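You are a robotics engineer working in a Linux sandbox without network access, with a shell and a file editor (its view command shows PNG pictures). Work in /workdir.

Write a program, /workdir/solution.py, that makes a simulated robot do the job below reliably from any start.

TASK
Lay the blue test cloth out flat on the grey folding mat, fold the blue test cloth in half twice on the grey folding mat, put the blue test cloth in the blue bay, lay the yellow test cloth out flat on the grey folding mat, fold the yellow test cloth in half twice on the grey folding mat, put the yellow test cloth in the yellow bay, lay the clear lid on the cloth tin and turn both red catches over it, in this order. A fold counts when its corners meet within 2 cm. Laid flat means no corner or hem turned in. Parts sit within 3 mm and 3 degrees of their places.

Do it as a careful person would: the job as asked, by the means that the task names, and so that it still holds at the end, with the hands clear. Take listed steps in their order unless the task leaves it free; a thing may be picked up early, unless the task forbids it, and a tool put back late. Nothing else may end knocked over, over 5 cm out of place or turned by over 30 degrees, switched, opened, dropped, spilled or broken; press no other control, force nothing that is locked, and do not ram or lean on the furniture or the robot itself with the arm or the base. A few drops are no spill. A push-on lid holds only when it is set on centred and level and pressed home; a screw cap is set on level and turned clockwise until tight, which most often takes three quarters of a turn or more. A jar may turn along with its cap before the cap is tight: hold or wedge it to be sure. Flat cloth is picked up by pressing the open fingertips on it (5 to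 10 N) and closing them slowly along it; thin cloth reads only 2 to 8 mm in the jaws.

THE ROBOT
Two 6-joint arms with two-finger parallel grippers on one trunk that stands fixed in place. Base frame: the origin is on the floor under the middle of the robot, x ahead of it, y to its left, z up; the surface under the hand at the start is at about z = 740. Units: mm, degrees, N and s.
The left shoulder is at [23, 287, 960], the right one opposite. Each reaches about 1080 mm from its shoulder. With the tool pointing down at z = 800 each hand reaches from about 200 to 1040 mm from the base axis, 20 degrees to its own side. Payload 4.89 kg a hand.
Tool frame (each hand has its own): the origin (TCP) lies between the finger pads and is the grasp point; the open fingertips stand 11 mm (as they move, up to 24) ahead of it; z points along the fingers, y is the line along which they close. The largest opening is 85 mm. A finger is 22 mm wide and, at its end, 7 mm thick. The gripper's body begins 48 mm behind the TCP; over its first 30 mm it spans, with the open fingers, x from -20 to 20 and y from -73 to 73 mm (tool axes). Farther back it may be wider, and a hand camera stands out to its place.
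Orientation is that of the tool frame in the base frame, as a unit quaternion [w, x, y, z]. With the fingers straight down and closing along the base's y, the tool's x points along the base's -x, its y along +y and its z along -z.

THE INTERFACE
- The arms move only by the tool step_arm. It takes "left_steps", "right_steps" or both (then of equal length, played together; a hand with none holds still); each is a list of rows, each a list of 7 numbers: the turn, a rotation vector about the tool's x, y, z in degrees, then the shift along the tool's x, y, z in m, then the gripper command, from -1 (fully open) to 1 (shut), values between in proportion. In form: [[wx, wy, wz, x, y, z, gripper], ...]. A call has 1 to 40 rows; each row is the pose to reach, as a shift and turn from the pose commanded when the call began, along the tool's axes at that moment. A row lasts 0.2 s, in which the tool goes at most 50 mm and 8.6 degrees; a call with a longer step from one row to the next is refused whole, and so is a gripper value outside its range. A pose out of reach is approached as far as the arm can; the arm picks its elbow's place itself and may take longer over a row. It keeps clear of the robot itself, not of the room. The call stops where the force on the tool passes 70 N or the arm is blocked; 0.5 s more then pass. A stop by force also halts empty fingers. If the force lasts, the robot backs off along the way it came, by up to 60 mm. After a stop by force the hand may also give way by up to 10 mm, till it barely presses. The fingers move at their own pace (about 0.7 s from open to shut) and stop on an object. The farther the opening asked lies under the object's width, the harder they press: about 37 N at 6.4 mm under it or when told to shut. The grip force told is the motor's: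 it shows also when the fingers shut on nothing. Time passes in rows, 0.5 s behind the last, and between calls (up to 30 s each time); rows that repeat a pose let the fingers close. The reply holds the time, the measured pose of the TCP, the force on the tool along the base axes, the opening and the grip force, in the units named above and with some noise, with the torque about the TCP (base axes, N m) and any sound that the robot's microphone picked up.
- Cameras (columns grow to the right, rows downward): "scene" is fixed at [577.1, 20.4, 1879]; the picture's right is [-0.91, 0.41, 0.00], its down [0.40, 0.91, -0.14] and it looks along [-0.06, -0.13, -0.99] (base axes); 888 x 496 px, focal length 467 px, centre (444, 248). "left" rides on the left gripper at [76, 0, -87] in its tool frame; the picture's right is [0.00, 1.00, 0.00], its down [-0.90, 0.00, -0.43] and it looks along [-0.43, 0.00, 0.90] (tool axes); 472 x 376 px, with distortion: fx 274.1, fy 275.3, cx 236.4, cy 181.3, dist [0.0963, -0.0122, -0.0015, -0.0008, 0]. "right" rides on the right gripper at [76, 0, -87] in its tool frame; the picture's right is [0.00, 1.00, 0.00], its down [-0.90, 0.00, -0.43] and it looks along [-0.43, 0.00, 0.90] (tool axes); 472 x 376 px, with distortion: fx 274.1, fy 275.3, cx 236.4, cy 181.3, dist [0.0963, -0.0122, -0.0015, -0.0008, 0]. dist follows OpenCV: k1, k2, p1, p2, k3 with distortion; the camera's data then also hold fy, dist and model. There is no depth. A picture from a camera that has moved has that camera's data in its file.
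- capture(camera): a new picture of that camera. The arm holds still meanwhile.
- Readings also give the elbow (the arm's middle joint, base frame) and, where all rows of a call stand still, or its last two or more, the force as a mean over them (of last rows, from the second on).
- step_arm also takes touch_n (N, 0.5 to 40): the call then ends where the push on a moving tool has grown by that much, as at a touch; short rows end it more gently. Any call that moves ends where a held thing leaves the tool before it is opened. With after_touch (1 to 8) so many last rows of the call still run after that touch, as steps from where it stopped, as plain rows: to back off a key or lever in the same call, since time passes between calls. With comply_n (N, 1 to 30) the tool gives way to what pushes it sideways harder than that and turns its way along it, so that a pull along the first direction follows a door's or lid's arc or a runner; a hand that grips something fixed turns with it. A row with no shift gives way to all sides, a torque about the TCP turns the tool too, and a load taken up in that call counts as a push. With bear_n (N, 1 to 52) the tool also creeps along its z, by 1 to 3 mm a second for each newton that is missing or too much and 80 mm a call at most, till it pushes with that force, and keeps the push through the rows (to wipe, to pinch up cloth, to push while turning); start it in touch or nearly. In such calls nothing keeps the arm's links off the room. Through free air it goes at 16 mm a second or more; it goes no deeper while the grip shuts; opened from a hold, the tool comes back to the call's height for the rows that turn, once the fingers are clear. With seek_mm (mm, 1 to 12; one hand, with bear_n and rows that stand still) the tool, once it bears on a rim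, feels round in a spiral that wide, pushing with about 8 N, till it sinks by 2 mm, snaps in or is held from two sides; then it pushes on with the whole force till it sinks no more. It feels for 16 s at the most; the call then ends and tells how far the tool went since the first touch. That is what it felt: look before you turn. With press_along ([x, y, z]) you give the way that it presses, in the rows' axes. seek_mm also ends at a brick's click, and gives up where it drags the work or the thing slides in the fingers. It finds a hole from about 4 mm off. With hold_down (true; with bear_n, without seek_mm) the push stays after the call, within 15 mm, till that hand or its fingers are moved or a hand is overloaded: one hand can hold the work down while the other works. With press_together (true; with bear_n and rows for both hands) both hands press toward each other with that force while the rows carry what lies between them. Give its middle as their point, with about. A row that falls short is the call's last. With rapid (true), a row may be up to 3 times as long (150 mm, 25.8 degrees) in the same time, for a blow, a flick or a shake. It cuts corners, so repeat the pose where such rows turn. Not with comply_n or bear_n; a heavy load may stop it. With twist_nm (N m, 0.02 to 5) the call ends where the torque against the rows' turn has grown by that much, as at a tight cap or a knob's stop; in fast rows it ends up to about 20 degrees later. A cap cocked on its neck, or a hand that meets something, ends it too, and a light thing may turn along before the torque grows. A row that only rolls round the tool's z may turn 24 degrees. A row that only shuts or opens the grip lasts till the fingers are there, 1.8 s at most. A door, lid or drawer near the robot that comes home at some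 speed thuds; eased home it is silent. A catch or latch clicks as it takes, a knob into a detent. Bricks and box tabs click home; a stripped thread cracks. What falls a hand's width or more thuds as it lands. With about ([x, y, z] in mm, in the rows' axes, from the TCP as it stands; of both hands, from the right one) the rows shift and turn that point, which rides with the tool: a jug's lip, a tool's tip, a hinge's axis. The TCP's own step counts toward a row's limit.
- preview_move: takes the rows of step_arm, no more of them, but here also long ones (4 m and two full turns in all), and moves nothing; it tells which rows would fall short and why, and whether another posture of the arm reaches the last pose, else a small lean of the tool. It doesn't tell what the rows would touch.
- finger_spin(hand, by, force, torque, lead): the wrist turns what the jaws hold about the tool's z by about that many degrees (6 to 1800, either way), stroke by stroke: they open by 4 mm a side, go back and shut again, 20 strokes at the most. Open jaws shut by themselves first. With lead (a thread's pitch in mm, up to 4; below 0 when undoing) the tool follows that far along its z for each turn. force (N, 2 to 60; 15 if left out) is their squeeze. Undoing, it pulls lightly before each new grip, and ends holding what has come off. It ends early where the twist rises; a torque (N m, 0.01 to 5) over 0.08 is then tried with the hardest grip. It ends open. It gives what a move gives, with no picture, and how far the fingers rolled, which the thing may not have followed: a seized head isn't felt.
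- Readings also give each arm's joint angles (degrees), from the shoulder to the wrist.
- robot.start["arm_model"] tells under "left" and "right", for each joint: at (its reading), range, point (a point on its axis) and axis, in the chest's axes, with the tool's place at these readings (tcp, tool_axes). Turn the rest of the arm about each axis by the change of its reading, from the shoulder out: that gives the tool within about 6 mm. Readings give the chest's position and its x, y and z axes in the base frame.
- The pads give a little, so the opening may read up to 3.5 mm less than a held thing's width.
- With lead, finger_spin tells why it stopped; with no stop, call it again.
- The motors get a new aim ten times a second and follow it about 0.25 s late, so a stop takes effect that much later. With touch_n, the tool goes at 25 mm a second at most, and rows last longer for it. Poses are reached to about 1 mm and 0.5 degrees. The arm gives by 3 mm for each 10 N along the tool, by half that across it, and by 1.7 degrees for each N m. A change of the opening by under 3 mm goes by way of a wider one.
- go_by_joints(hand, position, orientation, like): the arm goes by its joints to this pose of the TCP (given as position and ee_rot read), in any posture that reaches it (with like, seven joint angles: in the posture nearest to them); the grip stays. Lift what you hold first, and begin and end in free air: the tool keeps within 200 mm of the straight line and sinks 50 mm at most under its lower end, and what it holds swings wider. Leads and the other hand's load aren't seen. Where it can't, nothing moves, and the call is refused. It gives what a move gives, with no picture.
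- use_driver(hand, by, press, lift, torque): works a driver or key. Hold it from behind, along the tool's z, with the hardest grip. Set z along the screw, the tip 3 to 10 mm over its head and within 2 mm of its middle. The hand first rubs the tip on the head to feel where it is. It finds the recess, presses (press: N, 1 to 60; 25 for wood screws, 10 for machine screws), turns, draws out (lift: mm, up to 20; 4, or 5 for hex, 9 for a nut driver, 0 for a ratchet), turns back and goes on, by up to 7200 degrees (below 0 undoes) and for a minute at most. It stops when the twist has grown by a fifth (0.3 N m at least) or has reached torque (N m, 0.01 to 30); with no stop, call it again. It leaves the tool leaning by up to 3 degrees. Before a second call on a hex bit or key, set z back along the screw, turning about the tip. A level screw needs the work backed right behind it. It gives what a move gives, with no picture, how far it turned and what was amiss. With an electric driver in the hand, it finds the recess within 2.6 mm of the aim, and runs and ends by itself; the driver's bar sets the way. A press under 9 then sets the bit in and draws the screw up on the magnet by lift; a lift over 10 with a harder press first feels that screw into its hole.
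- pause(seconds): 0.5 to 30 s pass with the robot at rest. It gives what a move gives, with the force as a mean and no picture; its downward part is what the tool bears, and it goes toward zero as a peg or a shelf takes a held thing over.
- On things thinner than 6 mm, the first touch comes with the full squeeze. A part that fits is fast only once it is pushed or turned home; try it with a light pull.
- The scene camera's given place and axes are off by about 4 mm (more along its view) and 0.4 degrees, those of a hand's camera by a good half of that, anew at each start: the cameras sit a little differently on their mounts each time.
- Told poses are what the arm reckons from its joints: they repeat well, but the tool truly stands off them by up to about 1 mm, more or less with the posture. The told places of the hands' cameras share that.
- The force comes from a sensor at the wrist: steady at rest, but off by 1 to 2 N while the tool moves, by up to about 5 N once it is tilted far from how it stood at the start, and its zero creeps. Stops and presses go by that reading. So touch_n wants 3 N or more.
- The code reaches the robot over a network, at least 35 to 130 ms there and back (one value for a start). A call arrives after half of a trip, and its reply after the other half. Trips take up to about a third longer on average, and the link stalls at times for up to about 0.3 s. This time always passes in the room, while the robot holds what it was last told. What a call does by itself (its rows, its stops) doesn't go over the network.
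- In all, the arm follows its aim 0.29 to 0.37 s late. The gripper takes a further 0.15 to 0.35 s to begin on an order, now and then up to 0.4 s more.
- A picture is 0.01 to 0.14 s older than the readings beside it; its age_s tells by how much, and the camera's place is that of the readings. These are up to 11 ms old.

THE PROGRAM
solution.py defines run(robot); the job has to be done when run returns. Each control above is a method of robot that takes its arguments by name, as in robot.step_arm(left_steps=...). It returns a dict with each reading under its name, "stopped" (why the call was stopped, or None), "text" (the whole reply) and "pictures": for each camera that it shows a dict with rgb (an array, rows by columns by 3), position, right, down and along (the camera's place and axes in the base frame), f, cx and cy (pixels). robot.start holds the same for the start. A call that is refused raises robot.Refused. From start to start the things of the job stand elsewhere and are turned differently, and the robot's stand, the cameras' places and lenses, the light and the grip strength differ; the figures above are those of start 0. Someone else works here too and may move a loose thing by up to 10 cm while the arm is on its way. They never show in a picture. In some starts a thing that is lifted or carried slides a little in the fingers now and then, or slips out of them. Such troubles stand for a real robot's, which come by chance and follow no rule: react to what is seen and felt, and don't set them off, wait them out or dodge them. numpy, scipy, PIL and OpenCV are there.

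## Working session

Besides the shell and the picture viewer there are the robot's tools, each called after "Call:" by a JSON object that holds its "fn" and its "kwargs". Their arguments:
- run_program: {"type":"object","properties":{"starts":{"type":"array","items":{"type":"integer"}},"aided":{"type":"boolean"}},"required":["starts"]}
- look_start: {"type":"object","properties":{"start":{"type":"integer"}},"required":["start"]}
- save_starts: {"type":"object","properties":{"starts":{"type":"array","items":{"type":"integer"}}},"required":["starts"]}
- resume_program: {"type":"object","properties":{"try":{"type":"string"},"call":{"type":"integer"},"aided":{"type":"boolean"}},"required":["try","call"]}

Start 0 reads:
time_s: 0.0
left_position: [540.2, 147.1, 1024.6]
left_ee_rot: [-0.001, 0.0, 1.0, -0.001]
left_ft_force: [0.0, 0.0, 0.0]
left_ft_torque: [0.0, 0.0, 0.0]
left_finger_gap: 85.1
left_gripper_force: 0.1
left_joint angles: [15.5, 8.2, 0.0, 98.7, 106.8, 89.9, 15.6]
left_elbow: [116.9, 397.0, 1380.9]
right_position: [514.5, -379.0, 996.3]
right_ee_rot: [-0.001, 0.0, 1.0, 0.0]
right_ft_force: [0.0, 0.0, 0.0]
right_ft_torque: [0.0, 0.0, 0.0]
right_finger_gap: 85.1
right_gripper_force: 0.1
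right_joint angles: [-11.9, -3.7, 0.0, 115.5, 111.8, 90.0, -11.9]
right_elbow: [34.0, -406.8, 1384.0]
chest position: [-0.2, 0.0, 959.9]
chest axes: [[1.0, 0.0, 0.0], [0.0, 1.0, 0.0], [0.0, 0.0, 1.0]]
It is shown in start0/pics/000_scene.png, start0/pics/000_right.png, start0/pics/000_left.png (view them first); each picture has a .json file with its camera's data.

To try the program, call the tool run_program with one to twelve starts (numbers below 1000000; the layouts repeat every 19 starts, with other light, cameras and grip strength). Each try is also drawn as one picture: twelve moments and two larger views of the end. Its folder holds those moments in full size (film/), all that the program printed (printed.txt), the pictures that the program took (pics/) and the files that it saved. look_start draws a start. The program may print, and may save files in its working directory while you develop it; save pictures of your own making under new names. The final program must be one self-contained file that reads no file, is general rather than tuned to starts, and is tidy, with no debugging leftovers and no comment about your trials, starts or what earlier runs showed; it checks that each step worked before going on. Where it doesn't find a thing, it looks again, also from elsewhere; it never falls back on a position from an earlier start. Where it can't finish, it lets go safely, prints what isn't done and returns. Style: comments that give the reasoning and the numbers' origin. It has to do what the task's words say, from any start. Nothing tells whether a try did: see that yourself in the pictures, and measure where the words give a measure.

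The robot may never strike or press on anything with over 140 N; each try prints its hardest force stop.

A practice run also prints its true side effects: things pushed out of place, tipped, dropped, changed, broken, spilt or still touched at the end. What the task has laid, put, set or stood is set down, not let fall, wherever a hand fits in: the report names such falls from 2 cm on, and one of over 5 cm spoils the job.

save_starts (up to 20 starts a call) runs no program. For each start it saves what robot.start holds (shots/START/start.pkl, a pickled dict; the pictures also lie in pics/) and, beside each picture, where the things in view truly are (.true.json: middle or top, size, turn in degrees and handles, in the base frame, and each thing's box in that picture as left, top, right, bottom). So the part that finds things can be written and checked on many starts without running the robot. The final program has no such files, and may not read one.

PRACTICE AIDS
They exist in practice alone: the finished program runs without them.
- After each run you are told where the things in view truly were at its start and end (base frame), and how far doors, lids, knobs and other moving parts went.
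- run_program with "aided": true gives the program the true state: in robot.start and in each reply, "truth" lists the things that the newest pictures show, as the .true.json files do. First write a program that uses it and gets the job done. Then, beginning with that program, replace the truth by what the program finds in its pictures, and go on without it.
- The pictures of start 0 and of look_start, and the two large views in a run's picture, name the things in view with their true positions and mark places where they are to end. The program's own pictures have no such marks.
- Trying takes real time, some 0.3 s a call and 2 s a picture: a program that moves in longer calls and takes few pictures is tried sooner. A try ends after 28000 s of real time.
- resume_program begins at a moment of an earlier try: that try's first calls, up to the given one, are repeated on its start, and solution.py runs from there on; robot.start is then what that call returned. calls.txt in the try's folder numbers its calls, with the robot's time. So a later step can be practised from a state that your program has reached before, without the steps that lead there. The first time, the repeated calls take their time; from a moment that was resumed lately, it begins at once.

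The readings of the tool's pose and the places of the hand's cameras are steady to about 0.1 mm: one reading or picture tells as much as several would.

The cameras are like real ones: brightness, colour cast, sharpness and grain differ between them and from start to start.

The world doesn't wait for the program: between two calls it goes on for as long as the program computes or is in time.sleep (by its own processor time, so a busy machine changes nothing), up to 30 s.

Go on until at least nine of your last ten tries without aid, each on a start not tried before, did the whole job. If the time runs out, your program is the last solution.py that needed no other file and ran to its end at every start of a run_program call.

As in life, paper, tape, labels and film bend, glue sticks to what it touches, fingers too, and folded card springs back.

```bash
cd /workdir; ls -laR . | head -50; cat start0/pics/*.json; nproc; free -g; python3 -V; pip list 2>/dev/null | head -50
```

```text
.:
total 16
drwxr-xr-x  4 agent agent 4096 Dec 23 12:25 .
drwxr-xr-x 22 root  root  4096 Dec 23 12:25 ..
drwxr-xr-x  2 agent agent 4096 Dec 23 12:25 pics
drwxr-xr-x  3 agent agent 4096 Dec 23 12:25 start0

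./pics:
total 8
drwxr-xr-x 2 agent agent 4096 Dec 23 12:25 .
drwxr-xr-x 4 agent agent 4096 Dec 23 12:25 ..

./start0:
total 12
drwxr-xr-x 3 agent agent 4096 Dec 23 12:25 .
drwxr-xr-x 4 agent agent 4096 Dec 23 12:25 ..
drwxr-xr-x 2 agent agent 4096 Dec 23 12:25 pics

./start0/pics:
total 1156
drwxr-xr-x 2 agent agent   4096 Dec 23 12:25 .
drwxr-xr-x 3 agent agent   4096 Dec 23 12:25 ..
-rw-r--r-- 1 agent agent    274 Jan  1  1970 000_left.json
-rw-r--r-- 1 agent agent 252762 Jan  1  1970 000_left.png
-rw-r--r-- 1 agent agent    274 Jan  1  1970 000_right.json
-rw-r--r-- 1 agent agent 242091 Jan  1  1970 000_right.png
-rw-r--r-- 1 agent agent    192 Jan  1  1970 000_scene.json
-rw-r--r-- 1 agent agent 660369 Jan  1  1970 000_scene.png
{"position": [464.8, 147.0, 1112.4], "right": [-0.0006, 1.0, -0.0001], "down": [0.9024, 0.0005, 0.4309], "along": [0.4309, 0.0001, -0.9024], "f": 274.1, "cx": 236.4, "cy": 181.3, "fy": 275.3, "dist": [0.0963, -0.0122, -0.0015, -0.0008, 0], "model": "radial", "age_s": 0.015}{"position": [437.6, -379.2, 1083.8], "right": [0.0004, 1.0, 0.0004], "down": [0.9026, -0.0006, 0.4305], "along": [0.4305, 0.0002, -0.9026], "f": 274.1, "cx": 236.4, "cy": 181.3, "fy": 275.3, "dist": [0.0963, -0.0122, -0.0015, -0.0008, 0], "model": "radial", "age_s": 0.047}{"position": [577.1, 20.4, 1879.0], "right": [-0.9143, 0.405, 0.0], "down": [0.401, 0.9053, -0.1399], "along": [-0.0566, -0.1279, -0.9902], "f": 467.2, "cx": 444.0, "cy": 248.0, "age_s": 0.05}2
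               total        used        free      shared  buff/cache   available
Mem:               3           0           3           0           0           3
Swap:              0           0           0
Python 3.13.15
```

View /workdir/start0/pics/000_scene.png

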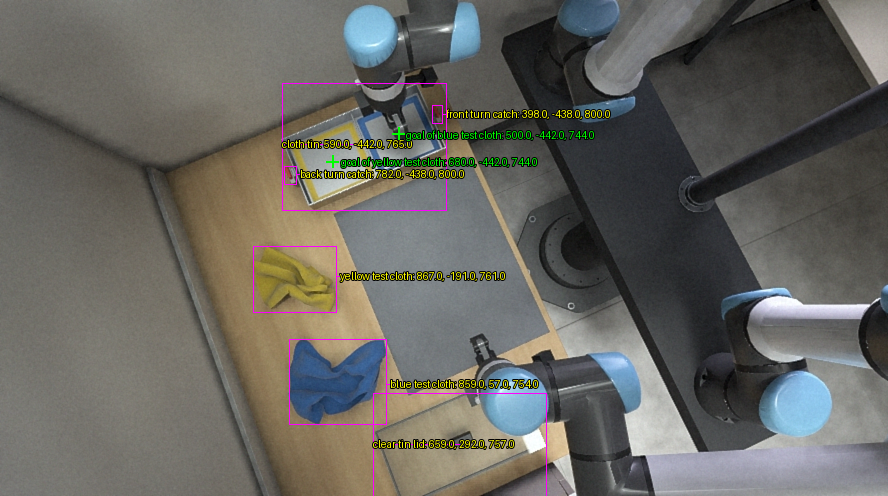

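View /workdir/start0/pics/000_right.png

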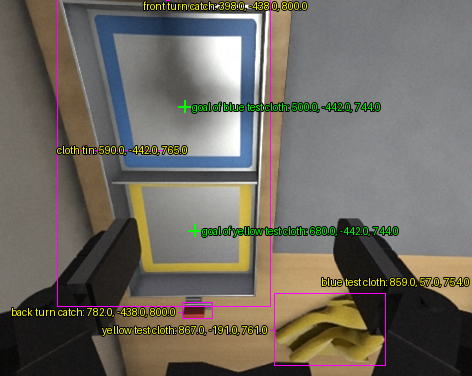

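View /workdir/start0/pics/000_left.png

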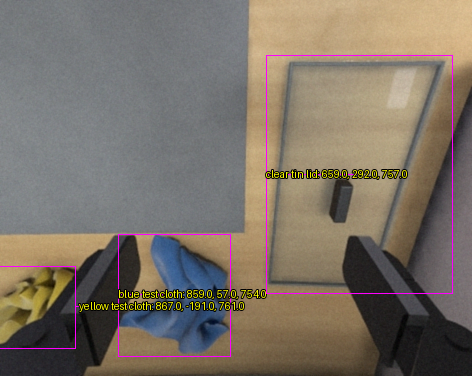

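Call:
{"fn": "save_starts", "kwargs": {"starts": [0,1,2,3,4,5,6,7,8,9,10,11,12,13,14,15,16,17,18]}}

```text
shots/0: start.pkl, pics/000_scene.true.json, pics/000_right.true.json, pics/000_left.true.json
shots/1: start.pkl, pics/000_scene.true.json, pics/000_right.true.json, pics/000_left.true.json
shots/2: start.pkl, pics/000_scene.true.json, pics/000_right.true.json, pics/000_left.true.json
shots/3: start.pkl, pics/000_scene.true.json, pics/000_right.true.json, pics/000_left.true.json
shots/4: start.pkl, pics/000_scene.true.json, pics/000_right.true.json, pics/000_left.true.json
shots/5: start.pkl, pics/000_scene.true.json, pics/000_right.true.json, pics/000_left.true.json
shots/6: start.pkl, pics/000_scene.true.json, pics/000_right.true.json, pics/000_left.true.json
shots/7: start.pkl, pics/000_scene.true.json, pics/000_right.true.json, pics/000_left.true.json
shots/8: start.pkl, pics/000_scene.true.json, pics/000_right.true.json, pics/000_left.true.json
shots/9: start.pkl, pics/000_scene.true.json, pics/000_right.true.json, pics/000_left.true.json
shots/10: start.pkl, pics/000_scene.true.json, pics/000_right.true.json, pics/000_left.true.json
shots/11: start.pkl, pics/000_scene.true.json, pics/000_right.true.json, pics/000_left.true.json
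shots/12: start.pkl, pics/000_scene.true.json, pics/000_right.true.json, pics/000_left.true.json
shots/13: start.pkl, pics/000_scene.true.json, pics/000_right.true.json, pics/000_left.true.json
shots/14: start.pkl, pics/000_scene.true.json, pics/000_right.true.json, pics/000_left.true.json
shots/15: start.pkl, pics/000_scene.true.json, pics/000_right.true.json, pics/000_left.true.json
shots/16: start.pkl, pics/000_scene.true.json, pics/000_right.true.json, pics/000_left.true.json
shots/17: start.pkl, pics/000_scene.true.json, pics/000_right.true.json, pics/000_left.true.json
shots/18: start.pkl, pics/000_scene.true.json, pics/000_right.true.json, pics/000_left.true.json
```

```bash
cd /workdir; ls shots/0 shots/0/pics; cat shots/0/pics/000_scene.true.json; echo; python3 -c "
import pickle,numpy as np
s=pickle.load(open('shots/0/start.pkl','rb'))
def show(d,ind=0):
    for k,v in d.items():
        if isinstance(v,dict): print(' '*ind+k+':'); show(v,ind+2)
        elif isinstance(v,np.ndarray): print(' '*ind+k,v.shape,v.dtype)
        else: print(' '*ind+k,repr(v))
show(s)
import cv2,scipy,PIL; print(cv2.__version__,scipy.__version__,np.__version__)
"; python3 -c "import matplotlib" ; python3 -c "import torch"; python3 -c "import sklearn"; python3 -c "import mujoco"; which gcc g++ cc
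```

```text
shots/0:
pics
start.pkl

shots/0/pics:
000_left.json
000_left.png
000_left.true.json
000_right.json
000_right.png
000_right.true.json
000_scene.json
000_scene.png
000_scene.true.json
{"time_s": 0.0, "things": [{"name": "blue test cloth", "centre": [859.0, 57.0, 754.0], "corners": [[976.0, 97.0, 756.0], [819.0, 130.0, 745.0], [733.0, 14.0, 741.0], [923.0, -62.0, 755.0]], "top_z": 786.0, "own_corners": [[763.0, 61.0, 741.0], [733.0, 14.0, 741.0], [908.0, -65.0, 764.0], [946.0, 132.0, 745.0]], "lies_open": 0.4, "box": [289, 339, 386, 424]}, {"name": "grey folding mat", "top": [545.0, -82.0, 742.0], "size": [476.0, 366.0], "yaw": -90.0}, {"name": "blue bay", "top": [500.0, -442.0, 744.0], "size": [174.0, 174.0], "yaw": -90.0}, {"name": "yellow test cloth", "centre": [867.0, -191.0, 761.0], "corners": [[967.0, -228.0, 741.0], [828.0, -100.0, 755.0], [794.0, -163.0, 741.0], [908.0, -307.0, 741.0]], "top_z": 801.0, "own_corners": [[837.0, -119.0, 756.0], [829.0, -224.0, 741.0], [920.0, -296.0, 741.0], [948.0, -167.0, 741.0]], "lies_open": 0.27, "box": [253, 246, 336, 312]}, {"name": "yellow bay", "top": [680.0, -442.0, 744.0], "size": [174.0, 174.0], "yaw": -90.0}, {"name": "clear tin lid", "centre": [659.0, 292.0, 757.0], "size": [184.0, 358.0, 34.0], "yaw": 89.0, "tilt": 0, "foot_top_z": [740.0, 774.0], "box": [373, 393, 546, 496]}, {"name": "front turn catch", "centre": [398.0, -438.0, 800.0], "handles": [[398.0, -442.0, 804.0]], "moves": "turns", "axis": [0.0, 0.0, -1.0], "pivot": [398.0, -442.0, 792.0], "now": -0.0, "shut_open": [0.0, 90.0], "box": [432, 105, 442, 123]}, {"name": "cloth tin", "centre": [590.0, -442.0, 765.0], "size": [184.0, 402.0, 51.0], "yaw": -90.0, "tilt": 0, "foot_top_z": [740.0, 791.0], "box": [282, 83, 446, 210]}, {"name": "back turn catch",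 "centre": [782.0, -438.0, 800.0], "handles": [[782.0, -442.0, 804.0]], "moves": "turns", "axis": [0.0, 0.0, 1.0], "pivot": [782.0, -442.0, 792.0], "now": 0.0, "shut_open": [0.0, 90.0], "box": [284, 166, 296, 184]}]}
stopped None
text 'time_s: 0.0\nleft_position: [540.2, 147.1, 1024.6]\nleft_ee_rot: [-0.001, 0.0, 1.0, -0.001]\nleft_ft_force: [0.0, 0.0, 0.0]\nleft_ft_torque: [0.0, 0.0, 0.0]\nleft_finger_gap: 85.1\nleft_gripper_force: 0.1\nleft_joint angles: [15.5, 8.2, 0.0, 98.7, 106.8, 89.9, 15.6]\nleft_elbow: [116.9, 397.0, 1380.9]\nright_position: [514.5, -379.0, 996.3]\nright_ee_rot: [-0.001, 0.0, 1.0, 0.0]\nright_ft_force: [0.0, 0.0, 0.0]\nright_ft_torque: [0.0, 0.0, 0.0]\nright_finger_gap: 85.1\nright_gripper_force: 0.1\nright_joint angles: [-11.9, -3.7, 0.0, 115.5, 111.8, 90.0, -11.9]\nright_elbow: [34.0, -406.8, 1384.0]\nchest position: [-0.2, 0.0, 959.9]\nchest axes: [[1.0, 0.0, 0.0], [0.0, 1.0, 0.0], [0.0, 0.0, 1.0]]'
time_s 0.0
left_position [540.2, 147.1, 1024.6]
left_ee_rot [-0.001, 0.0, 1.0, -0.001]
left_ft_force [0.0, 0.0, 0.0]
left_ft_torque [0.0, 0.0, 0.0]
left_finger_gap 85.1
left_gripper_force 0.1
left_joint angles [15.5, 8.2, 0.0, 98.7, 106.8, 89.9, 15.6]
left_elbow [116.9, 397.0, 1380.9]
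right_position [514.5, -379.0, 996.3]
right_ee_rot [-0.001, 0.0, 1.0, 0.0]
right_ft_force [0.0, 0.0, 0.0]
right_ft_torque [0.0, 0.0, 0.0]
right_finger_gap 85.1
right_gripper_force 0.1
right_joint angles [-11.9, -3.7, 0.0, 115.5, 111.8, 90.0, -11.9]
right_elbow [34.0, -406.8, 1384.0]
chest position [-0.2, 0.0, 959.9]
chest axes [[1.0, 0.0, 0.0], [0.0, 1.0, 0.0], [0.0, 0.0, 1.0]]
pictures:
  scene:
    position (3,) float64
    right (3,) float64
    down (3,) float64
    along (3,) float64
    f 467.2
    cx 444.0
    cy 248.0
    age_s 0.05
    rgb (496, 888, 3) uint8
  right:
    position (3,) float64
    right (3,) float64
    down (3,) float64
    along (3,) float64
    f 274.1
    cx 236.4
    cy 181.3
    fy 275.3
    dist (5,) float64
    model 'radial'
    age_s 0.047
    rgb (376, 472, 3) uint8
  left:
    position (3,) float64
    right (3,) float64
    down (3,) float64
    along (3,) float64
    f 274.1
    cx 236.4
    cy 181.3
    fy 275.3
    dist (5,) float64
    model 'radial'
    age_s 0.015
    rgb (376, 472, 3) uint8
arm_model:
  left:
    at [15.54, 8.23, 0.0, 98.66, 106.84, 89.93, 15.57]
    range [[-170.0, 170.0], [-95.0, 112.0], [0.0, 0.0], [2.0, 164.0], [-66.0, 273.0], [-170.0, 170.0], [-175.0, 175.0]]
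    point [[60.0, 420.0, 0.0], [23.0, 287.0, 0.0], [23.0, 287.0, 0.0], [116.7, 397.0, 420.6], [478.1, 296.4, 306.7], [444.1, 174.1, 306.7], [540.3, 147.2, 206.6]]
    axis [[0.0, 0.0, -1.0], [0.268, 0.9634, 0.0], [0.0, 0.0, 0.0], [0.268, 0.9634, 0.0], [-0.268, -0.9634, 0.0], [0.9634, -0.268, -0.0009], [0.0012, 0.0009, 1.0]]
    slides [False, False, False, False, False, False, False]
    tcp [540.1, 147.1, 64.6]
    tool_axes [[-1.0, -0.0004, 0.0012], [-0.0005, 1.0, -0.0009], [-0.0012, -0.0009, -1.0]]
  right:
    at [-11.95, -3.73, 0.0, 115.54, 111.75, 90.01, -11.93]
    range [[-170.0, 170.0], [-95.0, 112.0], [0.0, 0.0], [2.0, 164.0], [-66.0, 273.0], [-170.0, 170.0], [-175.0, 175.0]]
    point [[60.0, -420.0, 0.0], [88.6, -285.0, 0.0], [88.6, -285.0, 0.0], [34.4, -407.4, 424.1], [390.5, -482.8, 278.4], [416.8, -358.5, 278.4], [514.5, -379.2, 178.3]]
    axis [[0.0, 0.0, 1.0], [0.207, 0.9783, 0.0], [0.0, 0.0, 0.0], [0.207, 0.9783, 0.0], [-0.207, -0.9783, 0.0], [-0.9783, 0.207, 0.0012], [-0.0012, 0.0, -1.0]]
    slides [False, False, False, False, False, False, False]
    tcp [514.3, -379.2, 36.2]
    tool_axes [[-1.0, 0.0004, 0.0012], [0.0004, 1.0, 0.0], [-0.0012, 0.0, -1.0]]
4.12.0 1.16.1 2.3.5Traceback (most recent call last):
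  File "<string>", line 1, in <module>
    import matplotlib
ModuleNotFoundError: No module named 'matplotlib'
Traceback (most recent call last):
  File "<string>", line 1, in <module>
    import torch
ModuleNotFoundError: No module named 'torch'
Traceback (most recent call last):
  File "<string>", line 1, in <module>
    import sklearn
ModuleNotFoundError: No module named 'sklearn'
which: no gcc in (/usr/local/sbin:/usr/local/bin:/usr/sbin:/usr/bin:/sbin:/bin)
which: no g++ in (/usr/local/sbin:/usr/local/bin:/usr/sbin:/usr/bin:/sbin:/bin)
which: no cc in (/usr/local/sbin:/usr/local/bin:/usr/sbin:/usr/bin:/sbin:/bin)
```

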